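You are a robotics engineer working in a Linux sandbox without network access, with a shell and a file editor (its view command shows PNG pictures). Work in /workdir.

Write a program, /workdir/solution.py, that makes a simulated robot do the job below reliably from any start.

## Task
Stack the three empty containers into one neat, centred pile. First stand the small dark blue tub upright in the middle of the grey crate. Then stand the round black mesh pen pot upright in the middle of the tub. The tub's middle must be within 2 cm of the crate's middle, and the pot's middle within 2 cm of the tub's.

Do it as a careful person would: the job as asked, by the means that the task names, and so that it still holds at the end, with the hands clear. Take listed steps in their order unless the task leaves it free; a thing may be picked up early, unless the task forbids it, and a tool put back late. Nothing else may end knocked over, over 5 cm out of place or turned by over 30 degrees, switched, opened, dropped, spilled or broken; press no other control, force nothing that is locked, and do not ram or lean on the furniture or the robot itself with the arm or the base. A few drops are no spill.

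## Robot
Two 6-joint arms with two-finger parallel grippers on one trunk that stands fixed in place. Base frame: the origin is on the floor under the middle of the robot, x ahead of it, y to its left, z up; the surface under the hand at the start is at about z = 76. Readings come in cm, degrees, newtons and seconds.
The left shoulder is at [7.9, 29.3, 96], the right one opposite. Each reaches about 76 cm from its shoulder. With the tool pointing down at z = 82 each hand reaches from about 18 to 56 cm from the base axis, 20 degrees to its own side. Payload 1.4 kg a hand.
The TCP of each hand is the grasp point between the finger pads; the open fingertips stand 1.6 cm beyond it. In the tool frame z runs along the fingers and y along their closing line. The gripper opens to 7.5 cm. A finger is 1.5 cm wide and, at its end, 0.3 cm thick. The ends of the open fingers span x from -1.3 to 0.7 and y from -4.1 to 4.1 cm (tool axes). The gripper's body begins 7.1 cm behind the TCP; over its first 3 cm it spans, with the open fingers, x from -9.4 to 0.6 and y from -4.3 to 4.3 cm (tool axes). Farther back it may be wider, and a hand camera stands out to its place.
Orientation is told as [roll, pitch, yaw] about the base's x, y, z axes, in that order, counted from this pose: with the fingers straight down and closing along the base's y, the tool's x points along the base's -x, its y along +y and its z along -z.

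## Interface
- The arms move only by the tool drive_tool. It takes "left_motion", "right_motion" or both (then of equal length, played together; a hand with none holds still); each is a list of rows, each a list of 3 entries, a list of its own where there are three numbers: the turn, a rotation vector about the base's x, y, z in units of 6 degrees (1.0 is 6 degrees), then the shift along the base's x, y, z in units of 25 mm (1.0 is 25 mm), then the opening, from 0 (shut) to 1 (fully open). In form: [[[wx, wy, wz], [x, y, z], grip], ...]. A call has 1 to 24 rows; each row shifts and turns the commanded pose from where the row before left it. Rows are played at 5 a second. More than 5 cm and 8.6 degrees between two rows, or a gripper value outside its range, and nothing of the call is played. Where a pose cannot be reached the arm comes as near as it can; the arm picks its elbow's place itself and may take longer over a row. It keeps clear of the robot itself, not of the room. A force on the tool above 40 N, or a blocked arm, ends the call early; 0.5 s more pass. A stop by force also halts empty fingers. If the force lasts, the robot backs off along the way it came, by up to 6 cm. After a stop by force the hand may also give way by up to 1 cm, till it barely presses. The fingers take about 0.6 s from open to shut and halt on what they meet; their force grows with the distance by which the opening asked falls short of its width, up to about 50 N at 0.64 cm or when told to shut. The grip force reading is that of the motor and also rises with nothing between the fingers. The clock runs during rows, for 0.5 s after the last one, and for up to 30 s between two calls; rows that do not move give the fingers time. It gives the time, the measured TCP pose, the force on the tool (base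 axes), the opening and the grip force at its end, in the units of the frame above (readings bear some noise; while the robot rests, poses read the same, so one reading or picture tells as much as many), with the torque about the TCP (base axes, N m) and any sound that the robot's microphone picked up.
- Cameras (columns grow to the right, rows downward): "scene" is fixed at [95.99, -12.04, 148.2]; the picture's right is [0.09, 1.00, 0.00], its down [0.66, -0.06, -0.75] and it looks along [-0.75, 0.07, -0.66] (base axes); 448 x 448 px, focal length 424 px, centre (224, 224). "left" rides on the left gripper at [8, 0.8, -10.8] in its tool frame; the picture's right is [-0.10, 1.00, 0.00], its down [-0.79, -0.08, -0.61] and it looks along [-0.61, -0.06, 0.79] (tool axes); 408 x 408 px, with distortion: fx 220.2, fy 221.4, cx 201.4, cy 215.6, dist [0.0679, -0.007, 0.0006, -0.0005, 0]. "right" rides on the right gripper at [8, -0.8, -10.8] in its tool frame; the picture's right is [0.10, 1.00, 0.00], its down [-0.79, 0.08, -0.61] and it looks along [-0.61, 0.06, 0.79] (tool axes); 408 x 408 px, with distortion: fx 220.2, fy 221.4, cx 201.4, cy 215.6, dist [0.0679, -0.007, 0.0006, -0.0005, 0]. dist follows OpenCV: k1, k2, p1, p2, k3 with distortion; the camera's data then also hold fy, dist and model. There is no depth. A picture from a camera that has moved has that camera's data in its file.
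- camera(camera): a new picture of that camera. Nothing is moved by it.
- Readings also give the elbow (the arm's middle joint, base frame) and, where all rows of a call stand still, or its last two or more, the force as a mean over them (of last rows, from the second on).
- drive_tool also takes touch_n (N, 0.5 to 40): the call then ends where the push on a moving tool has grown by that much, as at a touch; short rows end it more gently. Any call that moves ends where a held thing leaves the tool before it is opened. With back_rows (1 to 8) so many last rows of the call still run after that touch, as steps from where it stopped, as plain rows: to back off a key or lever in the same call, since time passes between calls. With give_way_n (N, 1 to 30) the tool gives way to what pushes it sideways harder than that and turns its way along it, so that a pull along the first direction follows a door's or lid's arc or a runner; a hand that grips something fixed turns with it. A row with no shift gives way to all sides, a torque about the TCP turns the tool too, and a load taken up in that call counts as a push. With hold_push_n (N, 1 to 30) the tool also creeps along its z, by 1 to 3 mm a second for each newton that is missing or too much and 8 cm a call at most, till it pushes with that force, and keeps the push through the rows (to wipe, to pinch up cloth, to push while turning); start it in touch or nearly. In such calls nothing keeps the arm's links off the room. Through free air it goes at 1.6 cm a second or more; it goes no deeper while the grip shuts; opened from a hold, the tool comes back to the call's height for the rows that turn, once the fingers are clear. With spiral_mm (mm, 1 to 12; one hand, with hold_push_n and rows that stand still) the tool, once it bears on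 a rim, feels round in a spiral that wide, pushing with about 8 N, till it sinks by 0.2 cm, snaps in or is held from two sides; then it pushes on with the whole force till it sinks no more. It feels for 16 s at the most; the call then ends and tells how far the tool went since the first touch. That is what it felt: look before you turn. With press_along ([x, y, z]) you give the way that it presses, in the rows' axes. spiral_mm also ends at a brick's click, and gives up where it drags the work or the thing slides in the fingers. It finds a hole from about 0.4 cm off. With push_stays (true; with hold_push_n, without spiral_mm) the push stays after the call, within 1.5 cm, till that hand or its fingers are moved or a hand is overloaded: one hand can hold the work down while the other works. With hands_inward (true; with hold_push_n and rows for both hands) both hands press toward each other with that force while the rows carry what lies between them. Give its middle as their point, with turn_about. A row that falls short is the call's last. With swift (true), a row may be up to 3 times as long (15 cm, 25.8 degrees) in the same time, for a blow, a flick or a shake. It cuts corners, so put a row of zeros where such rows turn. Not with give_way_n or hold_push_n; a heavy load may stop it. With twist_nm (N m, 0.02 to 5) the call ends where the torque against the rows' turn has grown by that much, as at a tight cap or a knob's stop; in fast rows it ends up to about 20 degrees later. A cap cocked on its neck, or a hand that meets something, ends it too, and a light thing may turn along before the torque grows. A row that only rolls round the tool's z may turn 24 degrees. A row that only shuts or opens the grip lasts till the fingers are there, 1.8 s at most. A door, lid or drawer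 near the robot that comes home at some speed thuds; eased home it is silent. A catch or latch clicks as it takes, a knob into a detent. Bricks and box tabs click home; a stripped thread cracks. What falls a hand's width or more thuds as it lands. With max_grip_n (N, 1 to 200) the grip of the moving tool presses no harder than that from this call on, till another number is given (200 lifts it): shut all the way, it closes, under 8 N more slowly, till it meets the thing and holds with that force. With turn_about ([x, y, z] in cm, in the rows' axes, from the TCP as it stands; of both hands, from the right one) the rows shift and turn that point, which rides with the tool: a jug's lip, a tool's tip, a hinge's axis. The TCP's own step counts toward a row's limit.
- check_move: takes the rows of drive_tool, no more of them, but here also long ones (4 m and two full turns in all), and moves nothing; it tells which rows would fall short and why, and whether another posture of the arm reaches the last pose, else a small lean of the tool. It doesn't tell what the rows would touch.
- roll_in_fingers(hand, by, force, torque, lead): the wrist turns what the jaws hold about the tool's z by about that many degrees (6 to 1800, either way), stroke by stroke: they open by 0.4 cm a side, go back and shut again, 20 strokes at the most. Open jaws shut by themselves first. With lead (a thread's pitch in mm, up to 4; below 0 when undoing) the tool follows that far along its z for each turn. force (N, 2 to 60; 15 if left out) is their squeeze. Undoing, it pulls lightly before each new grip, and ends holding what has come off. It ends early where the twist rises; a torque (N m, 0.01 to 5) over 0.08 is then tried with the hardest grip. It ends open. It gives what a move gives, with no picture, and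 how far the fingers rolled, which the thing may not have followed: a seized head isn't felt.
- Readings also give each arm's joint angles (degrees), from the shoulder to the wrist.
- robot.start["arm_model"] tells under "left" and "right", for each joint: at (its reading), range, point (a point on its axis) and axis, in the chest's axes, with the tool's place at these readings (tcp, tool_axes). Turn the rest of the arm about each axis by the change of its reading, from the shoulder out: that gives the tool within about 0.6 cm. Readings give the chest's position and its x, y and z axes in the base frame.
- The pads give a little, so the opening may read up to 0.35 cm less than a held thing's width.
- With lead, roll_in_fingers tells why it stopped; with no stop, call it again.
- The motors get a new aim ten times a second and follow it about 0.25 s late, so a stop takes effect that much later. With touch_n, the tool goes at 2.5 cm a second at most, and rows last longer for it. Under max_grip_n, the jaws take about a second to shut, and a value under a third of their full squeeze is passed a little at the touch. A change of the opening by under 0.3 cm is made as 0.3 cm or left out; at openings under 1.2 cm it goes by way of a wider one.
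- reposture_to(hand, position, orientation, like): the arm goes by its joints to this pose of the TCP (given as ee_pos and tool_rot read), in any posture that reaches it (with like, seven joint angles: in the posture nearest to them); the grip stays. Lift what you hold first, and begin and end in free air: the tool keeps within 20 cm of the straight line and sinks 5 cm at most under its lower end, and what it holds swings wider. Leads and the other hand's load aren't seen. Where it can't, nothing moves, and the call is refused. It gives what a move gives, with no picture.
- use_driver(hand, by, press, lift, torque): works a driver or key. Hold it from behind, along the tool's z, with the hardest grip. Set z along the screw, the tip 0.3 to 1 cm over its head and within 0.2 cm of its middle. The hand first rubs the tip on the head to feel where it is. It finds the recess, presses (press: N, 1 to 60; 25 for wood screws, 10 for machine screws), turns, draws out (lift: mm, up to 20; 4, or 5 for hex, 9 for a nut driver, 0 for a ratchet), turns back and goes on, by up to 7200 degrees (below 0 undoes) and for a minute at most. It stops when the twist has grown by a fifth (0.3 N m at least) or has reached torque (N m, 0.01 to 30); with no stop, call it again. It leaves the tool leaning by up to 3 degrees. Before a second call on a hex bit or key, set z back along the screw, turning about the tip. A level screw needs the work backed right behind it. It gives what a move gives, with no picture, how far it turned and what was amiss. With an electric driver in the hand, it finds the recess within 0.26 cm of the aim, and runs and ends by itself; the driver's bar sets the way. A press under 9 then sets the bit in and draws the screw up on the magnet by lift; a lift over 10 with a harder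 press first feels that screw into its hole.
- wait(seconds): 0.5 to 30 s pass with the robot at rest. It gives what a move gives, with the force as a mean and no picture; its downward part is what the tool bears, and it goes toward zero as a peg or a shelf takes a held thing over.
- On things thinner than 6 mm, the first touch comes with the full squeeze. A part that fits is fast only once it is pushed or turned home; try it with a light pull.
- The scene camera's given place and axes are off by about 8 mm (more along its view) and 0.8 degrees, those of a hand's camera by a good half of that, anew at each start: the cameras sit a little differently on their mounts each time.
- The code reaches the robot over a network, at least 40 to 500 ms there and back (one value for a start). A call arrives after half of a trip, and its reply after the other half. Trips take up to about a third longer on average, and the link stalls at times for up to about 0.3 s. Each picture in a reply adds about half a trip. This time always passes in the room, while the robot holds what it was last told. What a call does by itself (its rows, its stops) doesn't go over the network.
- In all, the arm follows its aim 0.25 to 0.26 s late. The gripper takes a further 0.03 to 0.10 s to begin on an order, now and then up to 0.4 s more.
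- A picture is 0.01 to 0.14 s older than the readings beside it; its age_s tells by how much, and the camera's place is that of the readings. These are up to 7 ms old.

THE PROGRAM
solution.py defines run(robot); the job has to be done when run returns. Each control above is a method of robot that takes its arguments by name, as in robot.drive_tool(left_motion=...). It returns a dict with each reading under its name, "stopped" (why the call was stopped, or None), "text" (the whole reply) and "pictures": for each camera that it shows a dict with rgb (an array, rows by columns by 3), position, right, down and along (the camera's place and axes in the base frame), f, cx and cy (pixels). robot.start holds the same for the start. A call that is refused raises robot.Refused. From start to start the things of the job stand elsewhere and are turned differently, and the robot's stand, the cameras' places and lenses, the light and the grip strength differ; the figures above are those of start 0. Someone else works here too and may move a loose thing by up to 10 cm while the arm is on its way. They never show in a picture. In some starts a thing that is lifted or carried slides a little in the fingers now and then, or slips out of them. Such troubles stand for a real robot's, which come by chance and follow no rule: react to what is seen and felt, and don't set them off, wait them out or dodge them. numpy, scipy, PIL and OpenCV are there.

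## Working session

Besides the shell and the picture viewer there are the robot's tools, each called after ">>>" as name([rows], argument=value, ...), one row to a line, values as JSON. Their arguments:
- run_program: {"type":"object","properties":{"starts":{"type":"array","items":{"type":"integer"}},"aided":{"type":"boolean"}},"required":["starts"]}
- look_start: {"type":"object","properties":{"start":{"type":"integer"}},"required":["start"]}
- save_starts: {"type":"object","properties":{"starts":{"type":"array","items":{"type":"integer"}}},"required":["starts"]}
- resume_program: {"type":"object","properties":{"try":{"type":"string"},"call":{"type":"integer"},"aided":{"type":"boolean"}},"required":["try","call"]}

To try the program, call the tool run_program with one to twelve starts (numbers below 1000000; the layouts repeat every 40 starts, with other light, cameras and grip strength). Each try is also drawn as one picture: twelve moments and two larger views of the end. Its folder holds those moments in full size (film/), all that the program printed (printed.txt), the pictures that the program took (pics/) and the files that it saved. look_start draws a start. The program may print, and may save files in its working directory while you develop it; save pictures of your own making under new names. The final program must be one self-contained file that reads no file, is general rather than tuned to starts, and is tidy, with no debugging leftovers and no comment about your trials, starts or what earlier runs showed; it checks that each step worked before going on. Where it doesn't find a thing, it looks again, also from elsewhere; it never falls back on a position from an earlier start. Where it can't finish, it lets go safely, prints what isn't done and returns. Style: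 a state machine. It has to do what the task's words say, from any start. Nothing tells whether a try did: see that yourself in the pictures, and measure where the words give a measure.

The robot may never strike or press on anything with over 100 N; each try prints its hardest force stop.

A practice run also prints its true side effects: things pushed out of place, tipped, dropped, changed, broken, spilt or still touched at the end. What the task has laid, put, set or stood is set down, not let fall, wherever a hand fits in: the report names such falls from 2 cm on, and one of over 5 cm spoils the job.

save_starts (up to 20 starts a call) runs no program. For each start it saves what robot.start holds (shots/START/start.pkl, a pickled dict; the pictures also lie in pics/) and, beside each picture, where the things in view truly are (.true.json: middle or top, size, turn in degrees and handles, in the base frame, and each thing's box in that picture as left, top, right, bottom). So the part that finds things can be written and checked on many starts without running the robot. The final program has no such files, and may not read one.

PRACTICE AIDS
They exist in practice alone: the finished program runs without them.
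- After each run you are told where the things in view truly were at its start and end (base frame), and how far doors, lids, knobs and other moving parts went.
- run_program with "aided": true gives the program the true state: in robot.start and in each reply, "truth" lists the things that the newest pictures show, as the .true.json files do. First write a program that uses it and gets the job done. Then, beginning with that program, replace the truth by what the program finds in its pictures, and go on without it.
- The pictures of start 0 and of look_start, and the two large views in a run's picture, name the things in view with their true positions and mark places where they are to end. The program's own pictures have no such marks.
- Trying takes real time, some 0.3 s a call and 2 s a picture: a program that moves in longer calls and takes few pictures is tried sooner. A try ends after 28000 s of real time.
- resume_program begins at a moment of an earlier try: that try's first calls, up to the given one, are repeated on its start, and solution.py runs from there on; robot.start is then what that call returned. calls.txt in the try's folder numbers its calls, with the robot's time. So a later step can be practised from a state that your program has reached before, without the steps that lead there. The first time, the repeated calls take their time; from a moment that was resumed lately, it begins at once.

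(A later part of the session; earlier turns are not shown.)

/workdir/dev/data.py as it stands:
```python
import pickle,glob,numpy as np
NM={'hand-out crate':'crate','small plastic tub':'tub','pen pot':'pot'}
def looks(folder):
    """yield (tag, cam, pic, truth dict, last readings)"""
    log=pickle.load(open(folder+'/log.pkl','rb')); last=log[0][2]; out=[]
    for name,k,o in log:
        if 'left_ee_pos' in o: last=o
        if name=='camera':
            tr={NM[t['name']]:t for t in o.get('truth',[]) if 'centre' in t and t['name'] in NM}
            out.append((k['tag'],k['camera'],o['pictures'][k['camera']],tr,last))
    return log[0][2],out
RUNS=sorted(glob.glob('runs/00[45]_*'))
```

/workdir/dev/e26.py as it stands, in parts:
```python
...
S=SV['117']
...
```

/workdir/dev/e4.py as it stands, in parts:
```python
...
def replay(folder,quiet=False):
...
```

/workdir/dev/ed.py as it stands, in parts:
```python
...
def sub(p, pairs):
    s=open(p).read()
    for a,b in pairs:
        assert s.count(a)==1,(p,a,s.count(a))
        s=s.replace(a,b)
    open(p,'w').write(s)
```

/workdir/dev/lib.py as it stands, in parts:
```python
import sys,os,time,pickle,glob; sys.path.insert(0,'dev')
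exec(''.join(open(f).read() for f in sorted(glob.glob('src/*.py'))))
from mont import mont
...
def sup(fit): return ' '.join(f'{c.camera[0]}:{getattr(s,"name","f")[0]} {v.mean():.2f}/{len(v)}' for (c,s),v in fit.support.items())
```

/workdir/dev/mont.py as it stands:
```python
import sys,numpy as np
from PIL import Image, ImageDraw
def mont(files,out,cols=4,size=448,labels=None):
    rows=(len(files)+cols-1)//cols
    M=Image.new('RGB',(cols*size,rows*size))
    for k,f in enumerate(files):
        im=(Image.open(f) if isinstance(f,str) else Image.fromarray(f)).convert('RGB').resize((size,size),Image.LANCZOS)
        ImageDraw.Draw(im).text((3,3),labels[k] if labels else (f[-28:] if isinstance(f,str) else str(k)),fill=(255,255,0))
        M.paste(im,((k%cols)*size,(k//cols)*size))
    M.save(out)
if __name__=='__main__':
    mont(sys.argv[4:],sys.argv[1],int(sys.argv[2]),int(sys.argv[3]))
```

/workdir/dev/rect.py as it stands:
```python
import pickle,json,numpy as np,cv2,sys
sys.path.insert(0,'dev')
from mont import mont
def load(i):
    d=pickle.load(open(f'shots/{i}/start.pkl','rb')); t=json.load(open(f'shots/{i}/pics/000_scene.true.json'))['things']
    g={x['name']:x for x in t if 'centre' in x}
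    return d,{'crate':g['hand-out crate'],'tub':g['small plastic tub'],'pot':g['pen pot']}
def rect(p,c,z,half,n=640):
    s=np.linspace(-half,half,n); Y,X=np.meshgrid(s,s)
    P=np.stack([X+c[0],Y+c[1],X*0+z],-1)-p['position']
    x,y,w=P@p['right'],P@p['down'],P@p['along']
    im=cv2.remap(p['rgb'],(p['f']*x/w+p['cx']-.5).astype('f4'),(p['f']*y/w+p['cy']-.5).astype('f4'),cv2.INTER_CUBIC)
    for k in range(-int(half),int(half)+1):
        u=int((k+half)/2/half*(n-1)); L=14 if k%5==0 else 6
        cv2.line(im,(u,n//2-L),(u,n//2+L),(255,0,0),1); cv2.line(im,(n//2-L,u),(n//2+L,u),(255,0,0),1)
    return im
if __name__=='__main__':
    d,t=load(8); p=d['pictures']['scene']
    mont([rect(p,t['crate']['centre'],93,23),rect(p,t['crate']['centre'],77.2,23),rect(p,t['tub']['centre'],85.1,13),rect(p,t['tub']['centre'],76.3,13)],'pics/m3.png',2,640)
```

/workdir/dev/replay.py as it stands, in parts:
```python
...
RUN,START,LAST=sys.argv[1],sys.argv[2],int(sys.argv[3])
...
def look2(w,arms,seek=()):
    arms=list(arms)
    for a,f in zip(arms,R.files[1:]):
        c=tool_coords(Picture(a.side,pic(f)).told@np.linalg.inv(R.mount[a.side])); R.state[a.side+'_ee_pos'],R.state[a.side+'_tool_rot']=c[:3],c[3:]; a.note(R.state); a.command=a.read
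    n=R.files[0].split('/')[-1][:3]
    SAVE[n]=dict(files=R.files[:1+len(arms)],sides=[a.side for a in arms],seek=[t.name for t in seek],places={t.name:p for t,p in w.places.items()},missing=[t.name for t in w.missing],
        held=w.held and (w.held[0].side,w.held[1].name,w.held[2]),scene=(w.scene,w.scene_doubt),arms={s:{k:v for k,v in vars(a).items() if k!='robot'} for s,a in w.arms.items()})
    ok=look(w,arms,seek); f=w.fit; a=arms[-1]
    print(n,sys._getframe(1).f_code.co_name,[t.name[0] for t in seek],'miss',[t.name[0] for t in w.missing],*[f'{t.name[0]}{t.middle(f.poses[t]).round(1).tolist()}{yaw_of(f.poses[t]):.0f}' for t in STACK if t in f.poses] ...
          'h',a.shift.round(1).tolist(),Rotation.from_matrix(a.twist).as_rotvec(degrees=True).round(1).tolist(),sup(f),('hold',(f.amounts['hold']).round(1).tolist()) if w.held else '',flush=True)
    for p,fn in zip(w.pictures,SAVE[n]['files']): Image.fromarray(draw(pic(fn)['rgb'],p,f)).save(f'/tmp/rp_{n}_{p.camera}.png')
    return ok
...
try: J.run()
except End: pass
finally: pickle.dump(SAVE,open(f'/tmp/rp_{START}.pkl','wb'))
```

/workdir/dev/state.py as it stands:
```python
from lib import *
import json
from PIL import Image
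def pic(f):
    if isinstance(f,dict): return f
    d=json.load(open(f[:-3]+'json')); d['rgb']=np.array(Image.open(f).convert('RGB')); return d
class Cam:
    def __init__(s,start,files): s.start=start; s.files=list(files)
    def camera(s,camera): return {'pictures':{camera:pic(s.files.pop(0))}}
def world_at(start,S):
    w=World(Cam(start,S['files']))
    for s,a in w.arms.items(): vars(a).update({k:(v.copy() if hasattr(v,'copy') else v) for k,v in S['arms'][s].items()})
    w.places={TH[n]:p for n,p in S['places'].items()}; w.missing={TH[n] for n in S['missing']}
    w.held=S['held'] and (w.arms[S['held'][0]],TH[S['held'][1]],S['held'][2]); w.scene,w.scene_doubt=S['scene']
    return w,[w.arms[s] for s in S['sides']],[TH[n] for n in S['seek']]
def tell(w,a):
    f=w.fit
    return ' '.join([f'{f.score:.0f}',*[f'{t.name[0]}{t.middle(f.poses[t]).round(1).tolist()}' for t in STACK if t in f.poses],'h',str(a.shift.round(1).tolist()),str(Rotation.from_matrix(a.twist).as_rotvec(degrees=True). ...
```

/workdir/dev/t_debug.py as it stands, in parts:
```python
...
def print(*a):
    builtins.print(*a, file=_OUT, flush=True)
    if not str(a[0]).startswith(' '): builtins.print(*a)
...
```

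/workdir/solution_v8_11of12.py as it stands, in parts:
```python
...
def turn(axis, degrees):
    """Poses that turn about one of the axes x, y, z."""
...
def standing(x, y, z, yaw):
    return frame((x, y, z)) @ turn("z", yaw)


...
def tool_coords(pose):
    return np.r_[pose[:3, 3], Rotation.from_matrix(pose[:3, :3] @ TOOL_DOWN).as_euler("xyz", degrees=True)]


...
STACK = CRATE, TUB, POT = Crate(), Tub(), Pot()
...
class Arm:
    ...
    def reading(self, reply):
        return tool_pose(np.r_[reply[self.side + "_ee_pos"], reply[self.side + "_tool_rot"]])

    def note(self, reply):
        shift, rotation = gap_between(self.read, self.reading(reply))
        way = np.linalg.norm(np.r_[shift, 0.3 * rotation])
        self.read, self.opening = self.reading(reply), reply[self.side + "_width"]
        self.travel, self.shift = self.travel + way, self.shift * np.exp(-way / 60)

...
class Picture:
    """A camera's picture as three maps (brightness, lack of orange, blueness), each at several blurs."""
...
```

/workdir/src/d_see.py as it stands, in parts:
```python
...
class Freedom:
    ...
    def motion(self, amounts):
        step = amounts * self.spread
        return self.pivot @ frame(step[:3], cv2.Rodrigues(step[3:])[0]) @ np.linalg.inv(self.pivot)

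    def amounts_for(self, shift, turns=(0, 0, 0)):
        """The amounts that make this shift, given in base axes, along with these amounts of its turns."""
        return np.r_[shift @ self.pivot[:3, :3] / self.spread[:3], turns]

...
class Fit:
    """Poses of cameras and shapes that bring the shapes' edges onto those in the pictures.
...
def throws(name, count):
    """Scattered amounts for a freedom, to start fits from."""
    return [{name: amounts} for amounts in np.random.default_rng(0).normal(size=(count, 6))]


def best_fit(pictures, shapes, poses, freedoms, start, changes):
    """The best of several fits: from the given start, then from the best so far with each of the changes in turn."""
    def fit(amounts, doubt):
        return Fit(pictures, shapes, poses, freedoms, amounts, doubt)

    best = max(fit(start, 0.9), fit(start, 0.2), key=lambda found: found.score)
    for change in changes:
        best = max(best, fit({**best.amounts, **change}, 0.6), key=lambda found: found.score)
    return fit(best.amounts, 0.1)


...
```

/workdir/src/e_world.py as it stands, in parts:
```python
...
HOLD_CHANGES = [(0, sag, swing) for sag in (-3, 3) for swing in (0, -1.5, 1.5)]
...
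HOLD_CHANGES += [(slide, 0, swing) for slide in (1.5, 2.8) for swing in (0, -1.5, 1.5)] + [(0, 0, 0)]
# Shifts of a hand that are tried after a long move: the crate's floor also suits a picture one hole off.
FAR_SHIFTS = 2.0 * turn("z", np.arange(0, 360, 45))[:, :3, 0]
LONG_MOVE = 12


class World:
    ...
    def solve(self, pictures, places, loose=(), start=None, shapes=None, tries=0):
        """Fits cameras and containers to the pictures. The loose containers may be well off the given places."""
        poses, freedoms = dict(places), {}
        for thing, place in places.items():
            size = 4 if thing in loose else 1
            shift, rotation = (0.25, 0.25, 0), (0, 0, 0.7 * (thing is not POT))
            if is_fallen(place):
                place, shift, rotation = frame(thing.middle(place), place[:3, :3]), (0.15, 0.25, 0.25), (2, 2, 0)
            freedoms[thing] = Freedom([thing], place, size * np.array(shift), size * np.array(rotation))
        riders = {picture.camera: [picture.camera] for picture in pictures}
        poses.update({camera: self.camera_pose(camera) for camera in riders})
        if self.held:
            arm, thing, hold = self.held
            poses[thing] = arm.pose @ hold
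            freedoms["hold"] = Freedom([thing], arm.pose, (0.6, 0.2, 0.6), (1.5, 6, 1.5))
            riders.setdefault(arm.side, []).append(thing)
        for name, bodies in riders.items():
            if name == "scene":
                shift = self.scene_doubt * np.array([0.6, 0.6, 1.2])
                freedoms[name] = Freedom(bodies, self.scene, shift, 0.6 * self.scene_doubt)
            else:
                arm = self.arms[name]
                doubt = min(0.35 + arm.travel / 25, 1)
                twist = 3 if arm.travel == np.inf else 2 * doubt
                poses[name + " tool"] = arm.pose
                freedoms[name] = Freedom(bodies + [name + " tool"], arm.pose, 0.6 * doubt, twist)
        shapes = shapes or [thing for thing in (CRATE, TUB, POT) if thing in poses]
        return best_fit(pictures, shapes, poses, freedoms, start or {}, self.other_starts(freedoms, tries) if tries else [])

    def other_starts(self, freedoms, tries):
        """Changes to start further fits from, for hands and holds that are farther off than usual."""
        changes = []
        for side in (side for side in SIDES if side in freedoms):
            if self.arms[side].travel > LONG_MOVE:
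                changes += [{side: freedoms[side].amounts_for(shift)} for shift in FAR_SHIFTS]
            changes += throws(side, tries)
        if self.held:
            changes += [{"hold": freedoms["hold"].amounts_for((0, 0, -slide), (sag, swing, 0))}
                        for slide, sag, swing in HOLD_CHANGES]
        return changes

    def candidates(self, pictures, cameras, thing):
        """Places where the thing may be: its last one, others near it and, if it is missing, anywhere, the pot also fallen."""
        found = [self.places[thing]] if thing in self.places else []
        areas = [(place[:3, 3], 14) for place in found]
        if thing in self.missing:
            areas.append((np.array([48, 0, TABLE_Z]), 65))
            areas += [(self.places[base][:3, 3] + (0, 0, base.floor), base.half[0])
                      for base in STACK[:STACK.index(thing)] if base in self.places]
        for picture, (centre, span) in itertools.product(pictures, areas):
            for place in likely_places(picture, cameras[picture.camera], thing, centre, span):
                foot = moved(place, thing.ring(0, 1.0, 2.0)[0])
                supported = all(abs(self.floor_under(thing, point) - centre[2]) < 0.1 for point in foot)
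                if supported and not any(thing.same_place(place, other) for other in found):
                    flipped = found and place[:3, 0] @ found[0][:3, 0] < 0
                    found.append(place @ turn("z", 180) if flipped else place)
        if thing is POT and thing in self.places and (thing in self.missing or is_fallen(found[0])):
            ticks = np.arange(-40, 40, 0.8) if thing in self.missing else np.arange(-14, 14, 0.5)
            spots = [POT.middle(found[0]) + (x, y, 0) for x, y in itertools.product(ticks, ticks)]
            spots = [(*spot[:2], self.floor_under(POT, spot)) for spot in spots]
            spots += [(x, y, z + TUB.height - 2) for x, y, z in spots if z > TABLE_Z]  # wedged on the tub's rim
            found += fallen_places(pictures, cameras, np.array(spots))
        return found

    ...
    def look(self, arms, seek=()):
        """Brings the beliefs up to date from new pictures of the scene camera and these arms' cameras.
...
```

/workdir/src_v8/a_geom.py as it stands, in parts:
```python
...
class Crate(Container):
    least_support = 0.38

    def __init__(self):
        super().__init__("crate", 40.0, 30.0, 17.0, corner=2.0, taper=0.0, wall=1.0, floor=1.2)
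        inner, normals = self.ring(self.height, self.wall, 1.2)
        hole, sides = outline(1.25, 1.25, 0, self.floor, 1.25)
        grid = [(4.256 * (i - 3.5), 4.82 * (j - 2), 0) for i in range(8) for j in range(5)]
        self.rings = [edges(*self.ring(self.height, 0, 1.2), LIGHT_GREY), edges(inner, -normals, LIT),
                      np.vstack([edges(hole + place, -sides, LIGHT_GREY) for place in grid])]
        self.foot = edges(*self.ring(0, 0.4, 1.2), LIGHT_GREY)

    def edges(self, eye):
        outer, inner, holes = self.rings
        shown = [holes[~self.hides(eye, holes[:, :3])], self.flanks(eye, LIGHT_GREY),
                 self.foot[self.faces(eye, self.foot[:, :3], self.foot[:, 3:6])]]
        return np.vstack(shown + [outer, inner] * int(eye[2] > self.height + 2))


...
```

```bash
cd /workdir && export OMP_NUM_THREADS=1 OPENBLAS_NUM_THREADS=1 && sed -i "s#sorted(glob.glob('src/\*.py'))#sorted(glob.glob(os.environ.get('SRC','src')+'/*.py'))#" dev/lib.py && sed "s#    ok=look(w,arms,seek); f=w.fit#    POT.least_support_in_crate=.6 if n in('130','133') else .41; ok=look(w,arms,seek); f=w.fit#; s#/tmp/rp_{START}.pkl#/tmp/rp2_{START}.pkl#" dev/replay.py > dev/replay2.py && SRC=src_v8 timeout 575 python3 dev/replay2.py 038_start1083 1083 325 2>&1 | sed -n '/^133/,$p' | sed "s/ ('hold.*//; s/look_//; s/'//g" | cut -c1-235
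```

```text
133 at_load [c, t] miss [] c[46.7, -7.8, 84.5]90 t[46.9, -3.8, 81.8]-90 p[49.9, -6.2, 108.1]-0 h [0.2, 2.1, -1.8] [-2.4, 4.8, 2.3] s:c 0.65/345 s:t 0.42/101 s:p 0.13/171 r:c 0.35/87 r:t 0.76/49 r:p 0.50/141
lift: the pot is not in the fingers
145 down_at [c, t, p] miss [p] c[46.7, -8.0, 84.5]90 t[49.0, -3.3, 81.8]-83 h [-0.6, 1.9, -0.8] [-1.5, 4.1, 1.5] s:c 0.68/346 s:t 0.32/80 r:c 0.51/222 r:t 0.62/186 
150 down_at [p] miss [p] c[46.8, -7.8, 84.5]90 t[48.8, -3.6, 81.8]-83 h [-0.3, -0.5, -0.8] [-2.5, 2.9, -2.5] s:c 0.67/346 s:t 0.44/83 l:c 0.81/256 l:t 0.26/164 
155 down_at [p] miss [] c[46.7, -8.0, 84.5]90 t[49.1, -3.4, 81.8]-83 p[49.8, -7.2, 82.4]-0 h [-0.5, 1.8, -0.7] [-1.7, 4.0, 1.7] s:c 0.68/346 s:t 0.30/80 s:p 0.14/120 r:c 0.50/284 r:t 0.58/203 r:p 0.49/179 
160 approach [p] miss [] c[46.8, -7.9, 84.5]90 t[48.9, -3.8, 81.8]-83 p[49.2, -7.7, 82.4]-0 h [-0.5, 1.5, -0.7] [1.8, 4.5, 0.3] s:c 0.66/320 s:t 0.35/68 s:p 0.19/102 r:c 0.28/57 r:t 0.70/100 r:p 0.60/192 
164 approach [p] miss [] c[46.7, -7.8, 84.5]90 t[49.1, -4.0, 81.8]-82 p[49.4, -7.9, 82.4]-0 h [-0.4, 1.5, -0.8] [2.0, 4.5, -0.1] s:c 0.67/321 s:t 0.22/62 s:p 0.19/93 r:c 0.31/24 r:t 0.73/124 r:p 0.58/170 
168 grasp [p] miss [] c[46.7, -7.8, 84.5]90 t[49.1, -4.0, 81.8]-82 p[49.5, -7.9, 82.4]-0 h [-0.4, 1.6, -0.8] [1.9, 4.7, -0.2] s:c 0.66/319 s:t 0.23/63 s:p 0.24/81 r:c 0.44/27 r:t 0.72/99 r:p 0.61/180 
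grasp: the right hand is not near where it should be
173 down_at [c, t, p] miss [] c[46.7, -7.9, 84.5]90 t[49.0, -4.4, 81.8]-82 p[49.3, -8.3, 82.4]-0 h [-0.4, 1.0, -0.8] [1.7, 4.6, -0.4] s:c 0.67/321 s:t 0.29/57 s:p 0.19/77 r:c 0.20/26 r:t 0.70/117 r:p 0.58/173 
176 approach [p] miss [] c[46.7, -7.9, 84.5]90 t[49.1, -4.3, 81.8]-82 p[49.4, -8.3, 82.4]-0 h [-0.4, 0.9, -0.8] [1.3, 4.9, -0.8] s:c 0.67/320 s:t 0.31/54 s:p 0.26/51 r:c 0.17/4 r:t 0.78/95 r:p 0.59/145 
181 approach [p] miss [] c[46.7, -7.8, 84.5]90 t[49.0, -4.4, 81.8]-81 p[49.3, -9.6, 82.4]-0 h [-0.4, 0.6, -0.8] [0.4, 5.3, -1.0] s:c 0.67/322 s:t 0.30/57 s:p 0.32/57 r:c 0.13/23 r:t 0.69/111 r:p 0.47/135 
185 approach [p] miss [p] c[46.7, -7.8, 84.5]90 t[48.9, -4.5, 81.8]-82 h [-0.2, -0.2, 0.0] [1.8, 4.9, 0.1] s:c 0.69/346 s:t 0.45/82 r:c 0.77/27 
Traceback (most recent call last):
  File "/workdir/dev/replay2.py", line 38, in <module>
    try: J.run()
         ~~~~~^^
  File "<string>", line 1067, in run
  File "<string>", line 1205, in search
  File "<string>", line 1098, in down_at
  File "/workdir/dev/replay2.py", line 32, in look2
    POT.least_support_in_crate=.6 if n in(130,133) else .41; ok=look(w,arms,seek); f=w.fit; a=arms[-1]
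                                                                    ~~~~^^^^^^^^^^^^^
  File "<string>", line 986, in look
  File "<string>", line 895, in picture
  File "/workdir/dev/replay2.py", line 16, in camera
    f=s.files.pop(0); assert camera in f,(camera,f); s.shown.append(f)
                             ^^^^^^^^^^^
AssertionError: (left, runs/038_start1083/pics/189_right.png)
```

```bash
cd /workdir && export OMP_NUM_THREADS=1 OPENBLAS_NUM_THREADS=1 && cmp solution.py solution_v8_11of12.py; PYTHONPATH=dev python3 - <<'EOF'
from ed import sub
sub('src/e_world.py',[
("""# Shifts of a hand that are tried after a long move: the crate's floor also suits a picture one hole off.
FAR_SHIFTS = 2.0 * turn("z", np.arange(0, 360, 45))[:, :3, 0]
""","""# Offsets of a hand from its reading that are tried after a long move: the crate's floor also suits a picture one hole off.
HAND_OFFSETS = np.vstack([np.zeros(3), 2.0 * turn("z", np.arange(0, 360, 45))[:, :3, 0]])
"""),
("""                changes += [{side: freedoms[side].amounts_for(shift)} for shift in FAR_SHIFTS]
""","""                changes += [{side: freedoms[side].amounts_for(offset - self.arms[side].shift)} for offset in HAND_OFFSETS]
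""")])
EOF
cat > dev/e28.py <<'EOF'
from state import *
start=pickle.load(open('shots/1083/start.pkl','rb')); SV=pickle.load(open('/tmp/rp_1083.pkl','rb')); S=dict(SV['117'],held=None)
files=[f for f in sorted(glob.glob('runs/038_start1083/pics/*.png')) if 269<=int(f.split('/')[-1][:3])<=322]; S['files']=files
w,arms,_=world_at(start,S); a=arms[0]; w.places[POT]=standing(38.8,-40.3,76,0); w.places[TUB]=standing(47.4,-3.5,77.2,-90)
mount=np.linalg.inv(a.reading(start))@Picture('right',start['pictures']['right']).told
for fs,fh in zip(files[::2],files[1::2]):
    c=tool_coords(Picture('right',pic(fh)).told@np.linalg.inv(mount)); n=fh.split('/')[-1][:3]; out=c[2]>100
    a.note({'right_ee_pos':c[:3],'right_tool_rot':c[3:],'right_width':7.5 if out else 3.6})
    if n in('275','292','310'): a.shift=np.array([-.4,1.4,-.7]); w.places[TUB]=standing(47.4,-3.5,77.2,-90)
    tr=a.travel; w.look(arms,[POT] if n=='270' else [CRATE,TUB] if out else [TUB]); print(n,f'tr{tr:.0f}',tell(w,a),flush=True)
EOF
(SRC=src_v8 timeout 300 python3 dev/e28.py > /tmp/old.txt 2>&1 & timeout 300 python3 dev/e28.py > /tmp/new.txt 2>&1; wait); for f in old new; do echo $f; sed 's/ p\[[^]]*\]//; s/ s:p [^ ]*//' /tmp/$f.txt | cut -c1-170; done; python3 dev/e26.py | cut -c1-125
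```

```text
old
270 tr65 303 c[46.8, -7.5, 84.5] t[47.4, -3.4, 81.8] h [0.1, 0.5, -1.0] [-4.2, 2.7, 1.1] s:c 0.69/350 s:t 0.48/96 r:c 0.37/33 r:p 0.58/191
275 tr43 289 c[46.7, -7.5, 84.5] t[47.4, -3.3, 81.8] h [0.1, 1.9, -0.7] [-4.5, 2.6, 3.2] s:c 0.67/322 s:t 0.48/96 r:c 0.59/80 r:t 0.79/78
279 tr3 281 c[46.8, -7.6, 84.5] t[47.4, -3.4, 81.8] h [-0.1, 2.0, -0.8] [-4.3, 2.1, 3.0] s:c 0.66/310 s:t 0.42/91 r:c 0.78/53 r:t 0.85/73
282 tr5 286 c[46.8, -7.6, 84.5] t[47.4, -7.3, 81.8] h [-0.1, 2.0, -0.8] [-4.2, 2.0, 2.8] s:c 0.70/324 s:t 0.64/81 r:c 0.85/30 r:t 0.64/54
288 tr29 357 c[46.8, -7.7, 84.5] t[47.2, -3.4, 81.8] h [-0.5, 2.1, -0.8] [-2.0, 3.8, 1.2] s:c 0.68/350 s:t 0.40/99 r:c 0.51/286 r:t 0.63/186
292 tr24 291 c[46.8, -7.7, 84.5] t[47.4, -3.5, 81.8] h [-0.0, 1.9, -0.6] [-4.3, 2.5, 3.2] s:c 0.65/317 s:t 0.48/96 r:c 0.62/78 r:t 0.80/84
297 tr4 280 c[46.8, -7.7, 84.5] t[47.4, -3.5, 81.8] h [-0.0, 1.8, -0.8] [-4.1, 2.1, 3.1] s:c 0.65/304 s:t 0.42/90 r:c 0.85/50 r:t 0.84/73
300 tr4 282 c[46.8, -7.7, 84.5] t[47.4, -7.4, 81.8] h [-0.0, 1.7, -0.8] [-4.1, 2.1, 2.8] s:c 0.69/319 s:t 0.64/82 r:c 0.86/30 r:t 0.65/54
306 tr29 356 c[46.8, -7.8, 84.5] t[47.2, -3.5, 81.8] h [-0.4, 2.0, -0.7] [-2.1, 4.0, 1.1] s:c 0.68/344 s:t 0.39/99 r:c 0.50/288 r:t 0.65/186
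310 tr24 285 c[46.8, -7.8, 84.5] t[47.4, -3.6, 81.8] h [-0.1, 1.8, -0.7] [-4.2, 2.6, 3.1] s:c 0.65/317 s:t 0.46/96 r:c 0.62/78 r:t 0.80/82
313 tr3 276 c[46.8, -7.8, 84.5] t[47.4, -3.6, 81.8] h [-0.0, 1.7, -0.7] [-4.0, 2.2, 3.3] s:c 0.64/305 s:t 0.42/92 r:c 0.75/54 r:t 0.84/75
316 tr6 282 c[46.8, -7.8, 84.5] t[47.3, -7.5, 81.8] h [-0.0, 1.6, -0.8] [-4.0, 2.1, 2.9] s:c 0.70/319 s:t 0.65/80 r:c 0.86/28 r:t 0.63/51
322 tr30 357 c[46.8, -7.9, 84.5] t[47.2, -3.6, 81.8] h [-0.5, 1.8, -0.8] [-1.9, 3.6, 1.2] s:c 0.68/344 s:t 0.39/99 r:c 0.54/269 r:t 0.63/186
new
270 tr65 303 c[46.8, -7.5, 84.5] t[47.4, -3.4, 81.8] h [0.1, 0.5, -1.0] [-4.2, 2.7, 1.1] s:c 0.69/350 s:t 0.48/96 r:c 0.37/33 r:p 0.58/191
275 tr43 289 c[46.7, -7.5, 84.5] t[47.4, -3.3, 81.8] h [0.1, 1.9, -0.7] [-4.5, 2.6, 3.2] s:c 0.67/322 s:t 0.47/96 r:c 0.59/80 r:t 0.79/78
279 tr3 282 c[46.8, -7.6, 84.5] t[47.4, -3.4, 81.8] h [-0.1, 2.0, -0.8] [-4.3, 2.0, 3.0] s:c 0.66/310 s:t 0.42/91 r:c 0.80/52 r:t 0.85/73
282 tr5 286 c[46.8, -7.6, 84.5] t[47.4, -7.3, 81.8] h [-0.1, 2.0, -0.9] [-4.2, 2.0, 2.8] s:c 0.70/324 s:t 0.63/82 r:c 0.85/30 r:t 0.64/54
288 tr29 357 c[46.8, -7.7, 84.5] t[47.2, -3.4, 81.8] h [-0.5, 2.1, -0.8] [-2.0, 3.8, 1.2] s:c 0.68/350 s:t 0.40/99 r:c 0.51/286 r:t 0.63/186
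292 tr24 291 c[46.8, -7.7, 84.5] t[47.4, -3.5, 81.8] h [-0.0, 1.9, -0.6] [-4.3, 2.5, 3.2] s:c 0.65/317 s:t 0.48/96 r:c 0.62/78 r:t 0.80/84
297 tr4 280 c[46.8, -7.7, 84.5] t[47.4, -3.5, 81.8] h [-0.0, 1.8, -0.8] [-4.1, 2.1, 3.0] s:c 0.65/304 s:t 0.42/90 r:c 0.84/50 r:t 0.84/73
300 tr4 282 c[46.8, -7.7, 84.5] t[47.4, -7.4, 81.8] h [-0.0, 1.7, -0.8] [-4.1, 2.1, 2.8] s:c 0.69/319 s:t 0.64/82 r:c 0.86/30 r:t 0.65/54
306 tr29 355 c[46.8, -7.8, 84.5] t[47.2, -3.5, 81.8] h [-0.4, 2.0, -0.7] [-2.1, 4.0, 1.1] s:c 0.68/344 s:t 0.39/99 r:c 0.50/288 r:t 0.65/186
310 tr24 285 c[46.8, -7.8, 84.5] t[47.4, -3.6, 81.8] h [-0.1, 1.8, -0.7] [-4.2, 2.6, 3.1] s:c 0.65/317 s:t 0.46/96 r:c 0.62/78 r:t 0.80/82
313 tr3 276 c[46.8, -7.8, 84.5] t[47.4, -3.6, 81.8] h [-0.0, 1.7, -0.7] [-4.0, 2.2, 3.3] s:c 0.64/305 s:t 0.42/92 r:c 0.75/54 r:t 0.84/75
316 tr6 282 c[46.8, -7.8, 84.5] t[47.3, -7.5, 81.8] h [-0.0, 1.6, -0.8] [-4.0, 2.1, 2.9] s:c 0.70/319 s:t 0.65/80 r:c 0.86/28 r:t 0.63/51
322 tr30 357 c[46.8, -7.9, 84.5] t[47.2, -3.6, 81.8] h [-0.5, 1.8, -0.8] [-1.9, 3.6, 1.2] s:c 0.68/344 s:t 0.39/99 r:c 0.54/269 r:t 0.63/186
prior [-0.10  0.23 -0.33] [-3.01  3.31  2.82] 32.332001445384755
0.0 0.0 325 c[46.8, -7.3, 84.5] t[47.1, -7.3, 81.8] p[46.3, -11.5, 92.2] h [-0.3, -1.3, -0.7] [-1.6, 4.2, 1.9] s:c 0.70/329 s
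2.0 0.0 311 c[47.0, -7.3, 84.5] t[47.2, -7.3, 81.8] p[46.5, -11.5, 92.2] h [-0.1, -1.3, -0.7] [-1.7, 4.4, 1.8] s:c 0.69/327 s
1.4 1.4 300 c[46.9, -7.2, 84.5] t[47.2, -7.2, 81.8] p[46.5, -11.4, 92.2] h [-0.2, -1.2, -0.7] [-1.7, 4.4, 1.9] s:c 0.69/326 s
0.0 2.0 303 c[46.8, -7.2, 84.5] t[47.1, -7.1, 81.8] p[46.3, -11.4, 92.2] h [-0.4, -1.1, -0.7] [-1.6, 4.3, 1.9] s:c 0.69/329 s
-1.4 1.4 310 c[46.7, -7.2, 84.5] t[46.9, -7.2, 81.8] p[46.2, -11.4, 92.2] h [-0.5, -1.2, -0.7] [-1.5, 4.1, 1.9] s:c 0.69/326 
-2.0 0.0 322 c[46.7, -7.3, 84.5] t[46.9, -7.3, 81.8] p[46.1, -11.5, 92.2] h [-0.6, -1.3, -0.7] [-1.5, 4.0, 1.9] s:c 0.69/326 
-1.4 -1.4 336 c[46.7, -7.4, 84.5] t[46.9, -7.4, 81.8] p[46.1, -11.6, 92.2] h [-0.5, -1.4, -0.7] [-1.5, 4.0, 1.9] s:c 0.70/324
-0.0 -2.0 340 c[46.8, -7.4, 84.5] t[47.0, -7.4, 81.8] p[46.3, -11.6, 92.2] h [-0.4, -1.4, -0.7] [-1.6, 4.1, 1.9] s:c 0.70/329
1.4 -1.4 328 c[46.9, -7.4, 84.5] t[47.2, -7.4, 81.8] p[46.4, -11.6, 92.2] h [-0.2, -1.4, -0.7] [-1.6, 4.3, 1.9] s:c 0.69/327 
```

```bash
cd /workdir && export OMP_NUM_THREADS=1 OPENBLAS_NUM_THREADS=1 && cat > dev/e29.py <<'EOF'
from state import *
import lib
start=pickle.load(open('shots/1083/start.pkl','rb')); SV=pickle.load(open('/tmp/rp_1083.pkl','rb')); S=dict(SV['117'],held=None)
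P='runs/038_start1083/pics/'; S['files']=[P+'287_scene.png',P+'288_right.png']
w,arms,_=world_at(start,S); a=arms[0]; w.places[POT]=standing(38.8,-40.3,76,0); w.places[TUB]=standing(47.4,-3.5,77.2,-90)
mount=np.linalg.inv(a.reading(start))@Picture('right',start['pictures']['right']).told
c=tool_coords(Picture('right',pic(S['files'][1])).told@np.linalg.inv(mount)); a.note({'right_ee_pos':c[:3],'right_tool_rot':c[3:],'right_width':7.5})
a.shift=np.array([-.1,1.2,-.5]); a.twist=Rotation.from_rotvec([-4.2,2,2.8],degrees=True).as_matrix()
init=Fit.__init__
def init2(s,pictures,shapes,poses,freedoms,st,doubt):
    init(s,pictures,shapes,poses,freedoms,st,doubt)
    if CRATE in shapes and TUB not in shapes and len(shapes)>1:
        s0=(freedoms['right'].motion(np.array(st.get('right',np.zeros(6))))@poses['right tool'])[:3,3]-a.read[:3,3]
        print(doubt,s0.round(1).tolist(),'->',(s.poses['right tool'][:3,3]-a.read[:3,3]).round(1).tolist(),s.amounts['right'].round(1).tolist(),f'{s.score:.0f}',sup(s))
Fit.__init__=init2
w.look(arms,[CRATE,TUB]); print(tell(w,a))
EOF
python3 dev/e29.py | cut -c1-200
```

```text
0.9 [-0.6, 2.4, -1.0] -> [-0.7, 2.4, -1.0] [0.1, 2.2, 0.8, 1.3, 0.8, -0.8] 257 s:c 0.61/441 s:p 0.83/179 r:c 0.37/430
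0.2 [-0.6, 2.4, -1.0] -> [-0.7, 2.4, -1.0] [0.1, 2.2, 0.8, 1.3, 0.8, -0.8] 256 s:c 0.61/441 s:p 0.83/179 r:c 0.37/430
0.6 [0.0, -0.0, -0.0] -> [-0.6, 1.4, -0.7] [0.7, 0.7, 0.0, 0.5, 0.4, -0.6] 242 s:c 0.61/441 s:p 0.83/179 r:c 0.32/436
0.6 [2.0, -0.0, -0.0] -> [0.3, 1.0, -0.0] [-0.6, -0.6, -0.7, 1.6, -0.9, -0.7] 120 s:c 0.60/425 s:p 0.83/179 r:c 0.05/395
0.6 [1.4, 1.4, -0.0] -> [0.5, 1.3, -0.3] [-1.0, -0.3, -0.1, -0.1, -0.6, 0.3] 140 s:c 0.60/425 s:p 0.83/179 r:c 0.09/376
0.6 [0.0, 2.0, -0.0] -> [-0.6, 1.0, -0.0] [0.6, 0.2, -1.0, -0.6, -0.1, -0.2] 198 s:c 0.61/441 s:p 0.83/179 r:c 0.22/435
0.6 [-1.4, 1.4, -0.0] -> [-0.7, 2.4, -1.0] [0.1, 2.1, 0.8, 1.3, 0.8, -0.8] 257 s:c 0.61/441 s:p 0.83/179 r:c 0.37/430
0.6 [-2.0, -0.0, -0.0] -> [-0.7, 2.4, -1.0] [0.1, 2.2, 0.8, 1.3, 0.8, -0.8] 256 s:c 0.61/441 s:p 0.83/179 r:c 0.37/430
0.6 [-1.4, -1.4, -0.0] -> [-0.6, 0.4, -0.7] [1.4, -0.7, -0.1, 0.9, 0.7, -0.6] 179 s:c 0.61/441 s:p 0.83/179 r:c 0.19/455
0.6 [0.0, -2.0, -0.0] -> [-0.7, -2.0, 0.3] [2.9, -4.2, -2.4, -0.0, 0.2, -0.1] 180 s:c 0.61/441 s:p 0.83/179 r:c 0.22/464
0.6 [1.4, -1.4, -0.0] -> [0.3, 0.3, 0.5] [-0.5, -1.6, -1.6, 1.8, 0.3, 0.0] 116 s:c 0.60/425 s:p 0.83/179 r:c 0.05/413
0.6 [-0.0, 1.2, -0.9] -> [-0.6, 1.2, -0.6] [0.8, 0.4, -0.2, 0.3, 0.3, -0.5] 240 s:c 0.61/441 s:p 0.83/179 r:c 0.32/444
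0.6 [-1.1, 1.3, -0.3] -> [-0.6, 2.5, -1.1] [-0.0, 2.2, 1.0, -0.5, -0.2, -0.4] 185 s:c 0.61/441 s:p 0.83/179 r:c 0.19/410
0.6 [0.9, 1.6, 0.6] -> [-0.8, 1.3, 0.9] [0.1, 0.8, -2.4, -0.4, -1.2, -1.1] 147 s:c 0.61/441 s:p 0.84/179 r:c 0.10/416
0.6 [-0.6, 1.6, -0.5] -> [-0.6, 1.1, -0.6] [0.8, 0.3, -0.2, 0.3, 0.3, -0.5] 239 s:c 0.61/441 s:p 0.83/179 r:c 0.32/446
0.1 [-0.7, 2.4, -1.0] -> [-0.7, 2.4, -1.0] [0.1, 2.2, 0.8, 1.3, 0.8, -0.8] 257 s:c 0.61/441 s:p 0.83/179 r:c 0.37/430
356 c[46.8, -7.6, 84.5] t[47.2, -3.3, 81.8] p[38.9, -40.3, 80.9] h [-0.5, 2.2, -0.8] [-2.0, 3.8, 1.2] s:c 0.67/350 s:t 0.42/99 s:p 0.83/178 r:c 0.51/286 r:t 0.63/186
```

```bash
cd /workdir && export OMP_NUM_THREADS=1 OPENBLAS_NUM_THREADS=1 && PYTHONPATH=dev python3 - <<'EOF'
from ed import sub
sub('src/a_geom.py',[
("""    least_support = 0.38

""","""    least_support = 0.38
    hole_pitch = np.array([4.256, 4.82, 0])

"""),
("""        grid = [(4.256 * (i - 3.5), 4.82 * (j - 2), 0) for i in range(8) for j in range(5)]
""","""        grid = [self.hole_pitch * (i - 3.5, j - 2, 0) for i in range(8) for j in range(5)]
""")])
sub('src/d_see.py',[
('''def best_fit(pictures, shapes, poses, freedoms, start, changes):
    """The best of several fits: from the given start, then from the best so far with each of the changes in turn."""
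''','''def best_fit(pictures, shapes, poses, freedoms, start, changes=(), hops=()):
    """The best of several fits: from the given start, then from the best so far with each of the changes put in
    and each of the hops added, in turn."""
'''),
("""    return fit(best.amounts, 0.1)
""","""    for name, hop in hops:
        best = max(best, fit({**best.amounts, name: best.amounts[name] + hop}, 0.3), key=lambda found: found.score)
    return fit(best.amounts, 0.1)
""")])
s=open('src/e_world.py').read()
a=s.index("        return best_fit(pictures, shapes, poses, freedoms, start or {}, self.other_starts"); b=s.index("    def candidates(")
s=s[:a]+'''        others = self.other_starts(poses, freedoms, tries) if tries else ()
        return best_fit(pictures, shapes, poses, freedoms, start or {}, *others)

    def other_starts(self, poses, freedoms, tries):
        """Changes and hops to start further fits from, for hands and holds that are farther off than usual.

        The grid of holes in the crate's floor also suits a hand's picture when the hand is taken to be one hole off."""
        changes, hops = [], []
        for side in (side for side in SIDES if side in freedoms):
            arm, amounts_for = self.arms[side], freedoms[side].amounts_for
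            changes += throws(side, tries)
            if arm.travel > LONG_MOVE:
                changes += [{side: amounts_for(offset - arm.shift)} for offset in HAND_OFFSETS]
                if CRATE in poses:
                    hops += [(side, amounts_for(poses[CRATE][:3, :3] @ (CRATE.hole_pitch * step))) for step in HOLE_STEPS]
        if self.held:
            changes += [{"hold": freedoms["hold"].amounts_for((0, 0, -slide), (sag, swing, 0))}
                        for slide, sag, swing in HOLD_CHANGES]
        return changes, hops

'''+s[b:]
s=s.replace("""# Offsets of a hand from its reading that are tried after a long move: the crate's floor also suits a picture one hole off.
""","""# Offsets of a hand from its reading that are tried after a long move.
""").replace("LONG_MOVE = 12\n","HOLE_STEPS = [(1, 0, 0), (-1, 0, 0), (0, 1, 0), (0, -1, 0)]\nLONG_MOVE = 12\n")
open('src/e_world.py','w').write(s)
EOF
timeout 400 python3 dev/e28.py | sed 's/ p\[[^]]*\]//; s/ s:p [^ ]*//' | cut -c1-170
```

```text
270 tr65 302 c[46.8, -7.5, 84.5] t[47.4, -3.4, 81.8] h [0.1, 0.5, -1.0] [-4.2, 2.7, 1.1] s:c 0.69/350 s:t 0.47/96 r:c 0.37/33 r:p 0.58/191
275 tr43 289 c[46.7, -7.5, 84.5] t[47.4, -3.3, 81.8] h [0.1, 1.9, -0.7] [-4.5, 2.6, 3.2] s:c 0.67/322 s:t 0.47/96 r:c 0.59/80 r:t 0.79/78
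279 tr3 282 c[46.8, -7.6, 84.5] t[47.4, -3.4, 81.8] h [-0.1, 2.0, -0.8] [-4.3, 2.0, 3.0] s:c 0.66/310 s:t 0.42/91 r:c 0.80/52 r:t 0.85/73
282 tr5 286 c[46.8, -7.6, 84.5] t[47.4, -7.3, 81.8] h [-0.1, 2.0, -0.9] [-4.2, 2.0, 2.8] s:c 0.70/324 s:t 0.63/82 r:c 0.85/30 r:t 0.64/54
288 tr29 433 c[46.8, -7.4, 84.5] t[47.3, -7.2, 81.8] h [-0.5, -1.2, -0.6] [-0.8, 4.5, 1.1] s:c 0.71/349 s:t 0.68/99 r:c 0.68/289 r:t 0.61/186
292 tr24 319 c[46.8, -7.3, 84.5] t[47.4, -7.0, 81.8] h [-0.1, -1.5, -0.6] [-3.8, 3.0, 2.6] s:c 0.69/323 s:t 0.73/97 r:c 0.65/86 r:t 0.76/83
297 tr4 322 c[46.8, -7.3, 84.5] t[47.4, -7.0, 81.8] h [-0.1, -1.9, -0.8] [-4.0, 2.3, 2.5] s:c 0.69/305 s:t 0.72/90 r:c 0.85/56 r:t 0.83/74
300 tr4 310 c[46.8, -7.2, 84.5] t[47.3, -6.9, 81.8] h [-0.1, -1.9, -0.8] [-4.1, 2.1, 2.3] s:c 0.70/320 s:t 0.72/82 r:c 0.81/30 r:t 0.88/66
306 tr29 439 c[46.8, -7.2, 84.5] t[47.2, -7.0, 81.8] h [-0.5, -1.1, -0.6] [-1.2, 4.4, 1.1] s:c 0.71/344 s:t 0.67/99 r:c 0.68/289 r:t 0.61/186
310 tr24 315 c[46.8, -7.1, 84.5] t[47.4, -6.8, 81.8] h [-0.2, -1.3, -0.7] [-3.8, 3.1, 2.5] s:c 0.69/317 s:t 0.73/97 r:c 0.63/91 r:t 0.75/82
313 tr3 320 c[46.7, -7.0, 84.5] t[47.4, -6.8, 81.8] h [-0.1, -1.6, -0.7] [-4.0, 2.5, 2.6] s:c 0.69/305 s:t 0.73/92 r:c 0.78/54 r:t 0.82/76
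316 tr6 308 c[46.7, -7.0, 84.5] t[47.3, -6.7, 81.8] h [-0.1, -1.8, -0.7] [-4.0, 2.3, 2.6] s:c 0.70/320 s:t 0.71/79 r:c 0.81/33 r:t 0.82/65
322 tr30 437 c[46.8, -7.0, 84.5] t[47.2, -6.8, 81.8] h [-0.6, -1.0, -0.7] [-1.1, 4.1, 1.3] s:c 0.71/344 s:t 0.66/99 r:c 0.70/286 r:t 0.60/186
```

>>> save_starts(starts=[1048,1050,1052,1054,1056,1060,1062,1063,1065,1070,1072,1074,1077,1079,1081,1082])

```text
shots/1048: start.pkl, pics/000_scene.true.json, pics/000_right.true.json, pics/000_left.true.json
shots/1050: start.pkl, pics/000_scene.true.json, pics/000_right.true.json, pics/000_left.true.json
shots/1052: start.pkl, pics/000_scene.true.json, pics/000_right.true.json, pics/000_left.true.json
shots/1054: start.pkl, pics/000_scene.true.json, pics/000_right.true.json, pics/000_left.true.json
shots/1056: start.pkl, pics/000_scene.true.json, pics/000_right.true.json, pics/000_left.true.json
shots/1060: start.pkl, pics/000_scene.true.json, pics/000_right.true.json, pics/000_left.true.json
shots/1062: start.pkl, pics/000_scene.true.json, pics/000_right.true.json, pics/000_left.true.json
shots/1063: start.pkl, pics/000_scene.true.json, pics/000_right.true.json, pics/000_left.true.json
shots/1065: start.pkl, pics/000_scene.true.json, pics/000_right.true.json, pics/000_left.true.json
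shots/1070: start.pkl, pics/000_scene.true.json, pics/000_right.true.json, pics/000_left.true.json
shots/1072: start.pkl, pics/000_scene.true.json, pics/000_right.true.json, pics/000_left.true.json
shots/1074: start.pkl, pics/000_scene.true.json, pics/000_right.true.json, pics/000_left.true.json
shots/1077: start.pkl, pics/000_scene.true.json, pics/000_right.true.json, pics/000_left.true.json
shots/1079: start.pkl, pics/000_scene.true.json, pics/000_right.true.json, pics/000_left.true.json
shots/1081: start.pkl, pics/000_scene.true.json, pics/000_right.true.json, pics/000_left.true.json
shots/1082: start.pkl, pics/000_scene.true.json, pics/000_right.true.json, pics/000_left.true.json
```

```bash
cd /workdir && export OMP_NUM_THREADS=1 OPENBLAS_NUM_THREADS=1 && python3 - <<'EOF'
s=open('dev/replay.py').read()
s=s.replace("    print(n,sys._getframe(1)","    SAVE[n]['result']=dict(arms={b.side:(b.shift.copy(),b.twist.copy()) for b in arms},poses={t.name:f.poses[t] for t in STACK if t in f.poses},score=f.score,by=sys._getframe(1).f_code.co_name,sup=sup(f),held=w.held and w.held[2])\n    print(n,sys._getframe(1)")
s=s.replace("    for p,fn in zip(w.pictures,SAVE[n]['files'])","    for p,fn in zip([],SAVE[n]['files'])").replace("/tmp/rp_{START}.pkl","/workdir/dev/states/{START}.pkl").replace("except End: pass","except (End,AssertionError,IndexError) as e: print('END',repr(e))")
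open('dev/replay3.py','w').write(s)
EOF
mkdir -p dev/states && echo 1048 1050 1052 1054 1056 1060 1062 1063 1065 1070 1072 1074 1077 1079 1081 1082 | tr ' ' '\n' | xargs -P2 -I{} sh -c 'SRC=src_v8 python3 dev/replay3.py $(basename runs/03*_start{}) {} 999 > dev/states/{}.txt 2>&1'; for f in dev/states/*.txt; do echo $f $(grep -c '^[0-9]' $f) $(tail -1 $f | cut -c1-90); done
```

```text
Still running in the background as job /tmp/bash_jobs.1000/96860a466a33 (pid 12364).
```

```bash
cd /workdir; cat /tmp/bash_jobs.1000/96860a466a33/rc 2>/dev/null; cat /tmp/bash_jobs.1000/96860a466a33/stdout; ls dev/states; cmp solution.py solution_v8_11of12.py && echo "solution.py = v8"
```

```text
0
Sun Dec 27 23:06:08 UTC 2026
dev/states/1048.txt 25 Done: the tub is 0.3 cm off the crate's middle, the pot 0.5 cm off the tub's.
dev/states/1050.txt 21 Done: the tub is 0.2 cm off the crate's middle, the pot 0.7 cm off the tub's.
dev/states/1052.txt 25 Done: the tub is 0.3 cm off the crate's middle, the pot 0.8 cm off the tub's.
dev/states/1054.txt 23 END AssertionError(('left', 'runs/035_start1054/pics/125_right.png'))
dev/states/1056.txt 19 Done: the tub is 0.2 cm off the crate's middle, the pot 0.2 cm off the tub's.
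dev/states/1060.txt 26 Done: the tub is 0.1 cm off the crate's middle, the pot 0.3 cm off the tub's.
dev/states/1062.txt 14 END AssertionError(('right', 'runs/036_start1062/pics/074_left.png'))
dev/states/1063.txt 9 END AssertionError(('right', 'runs/036_start1063/pics/045_left.png'))
dev/states/1065.txt 26 Done: the tub is 0.9 cm off the crate's middle, the pot 0.4 cm off the tub's.
dev/states/1070.txt 19 Done: the tub is 0.5 cm off the crate's middle, the pot 0.5 cm off the tub's.
dev/states/1072.txt 35 Done: the tub is 0.3 cm off the crate's middle, the pot 0.5 cm off the tub's.
dev/states/1074.txt 18 Done: the tub is 0.2 cm off the crate's middle, the pot 0.8 cm off the tub's.
dev/states/1077.txt 20 Done: the tub is 0.4 cm off the crate's middle, the pot 0.2 cm off the tub's.
dev/states/1079.txt 19 END AssertionError(('right', 'runs/038_start1079/pics/099_left.png'))
dev/states/1081.txt 18 Done: the tub is 0.2 cm off the crate's middle, the pot 0.4 cm off the tub's.
dev/states/1082.txt 25 Done: the tub is 0.3 cm off the crate's middle, the pot 0.7 cm off the tub's.
1048.pkl
1048.txt
1050.pkl
1050.txt
1052.pkl
1052.txt
1054.pkl
1054.txt
1056.pkl
1056.txt
1060.pkl
1060.txt
1062.pkl
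1062.txt
1063.pkl
1063.txt
1065.pkl
1065.txt
1070.pkl
1070.txt
1072.pkl
1072.txt
1074.pkl
1074.txt
1077.pkl
1077.txt
1079.pkl
1079.txt
1081.pkl
1081.txt
1082.pkl
1082.txt
solution.py = v8
```

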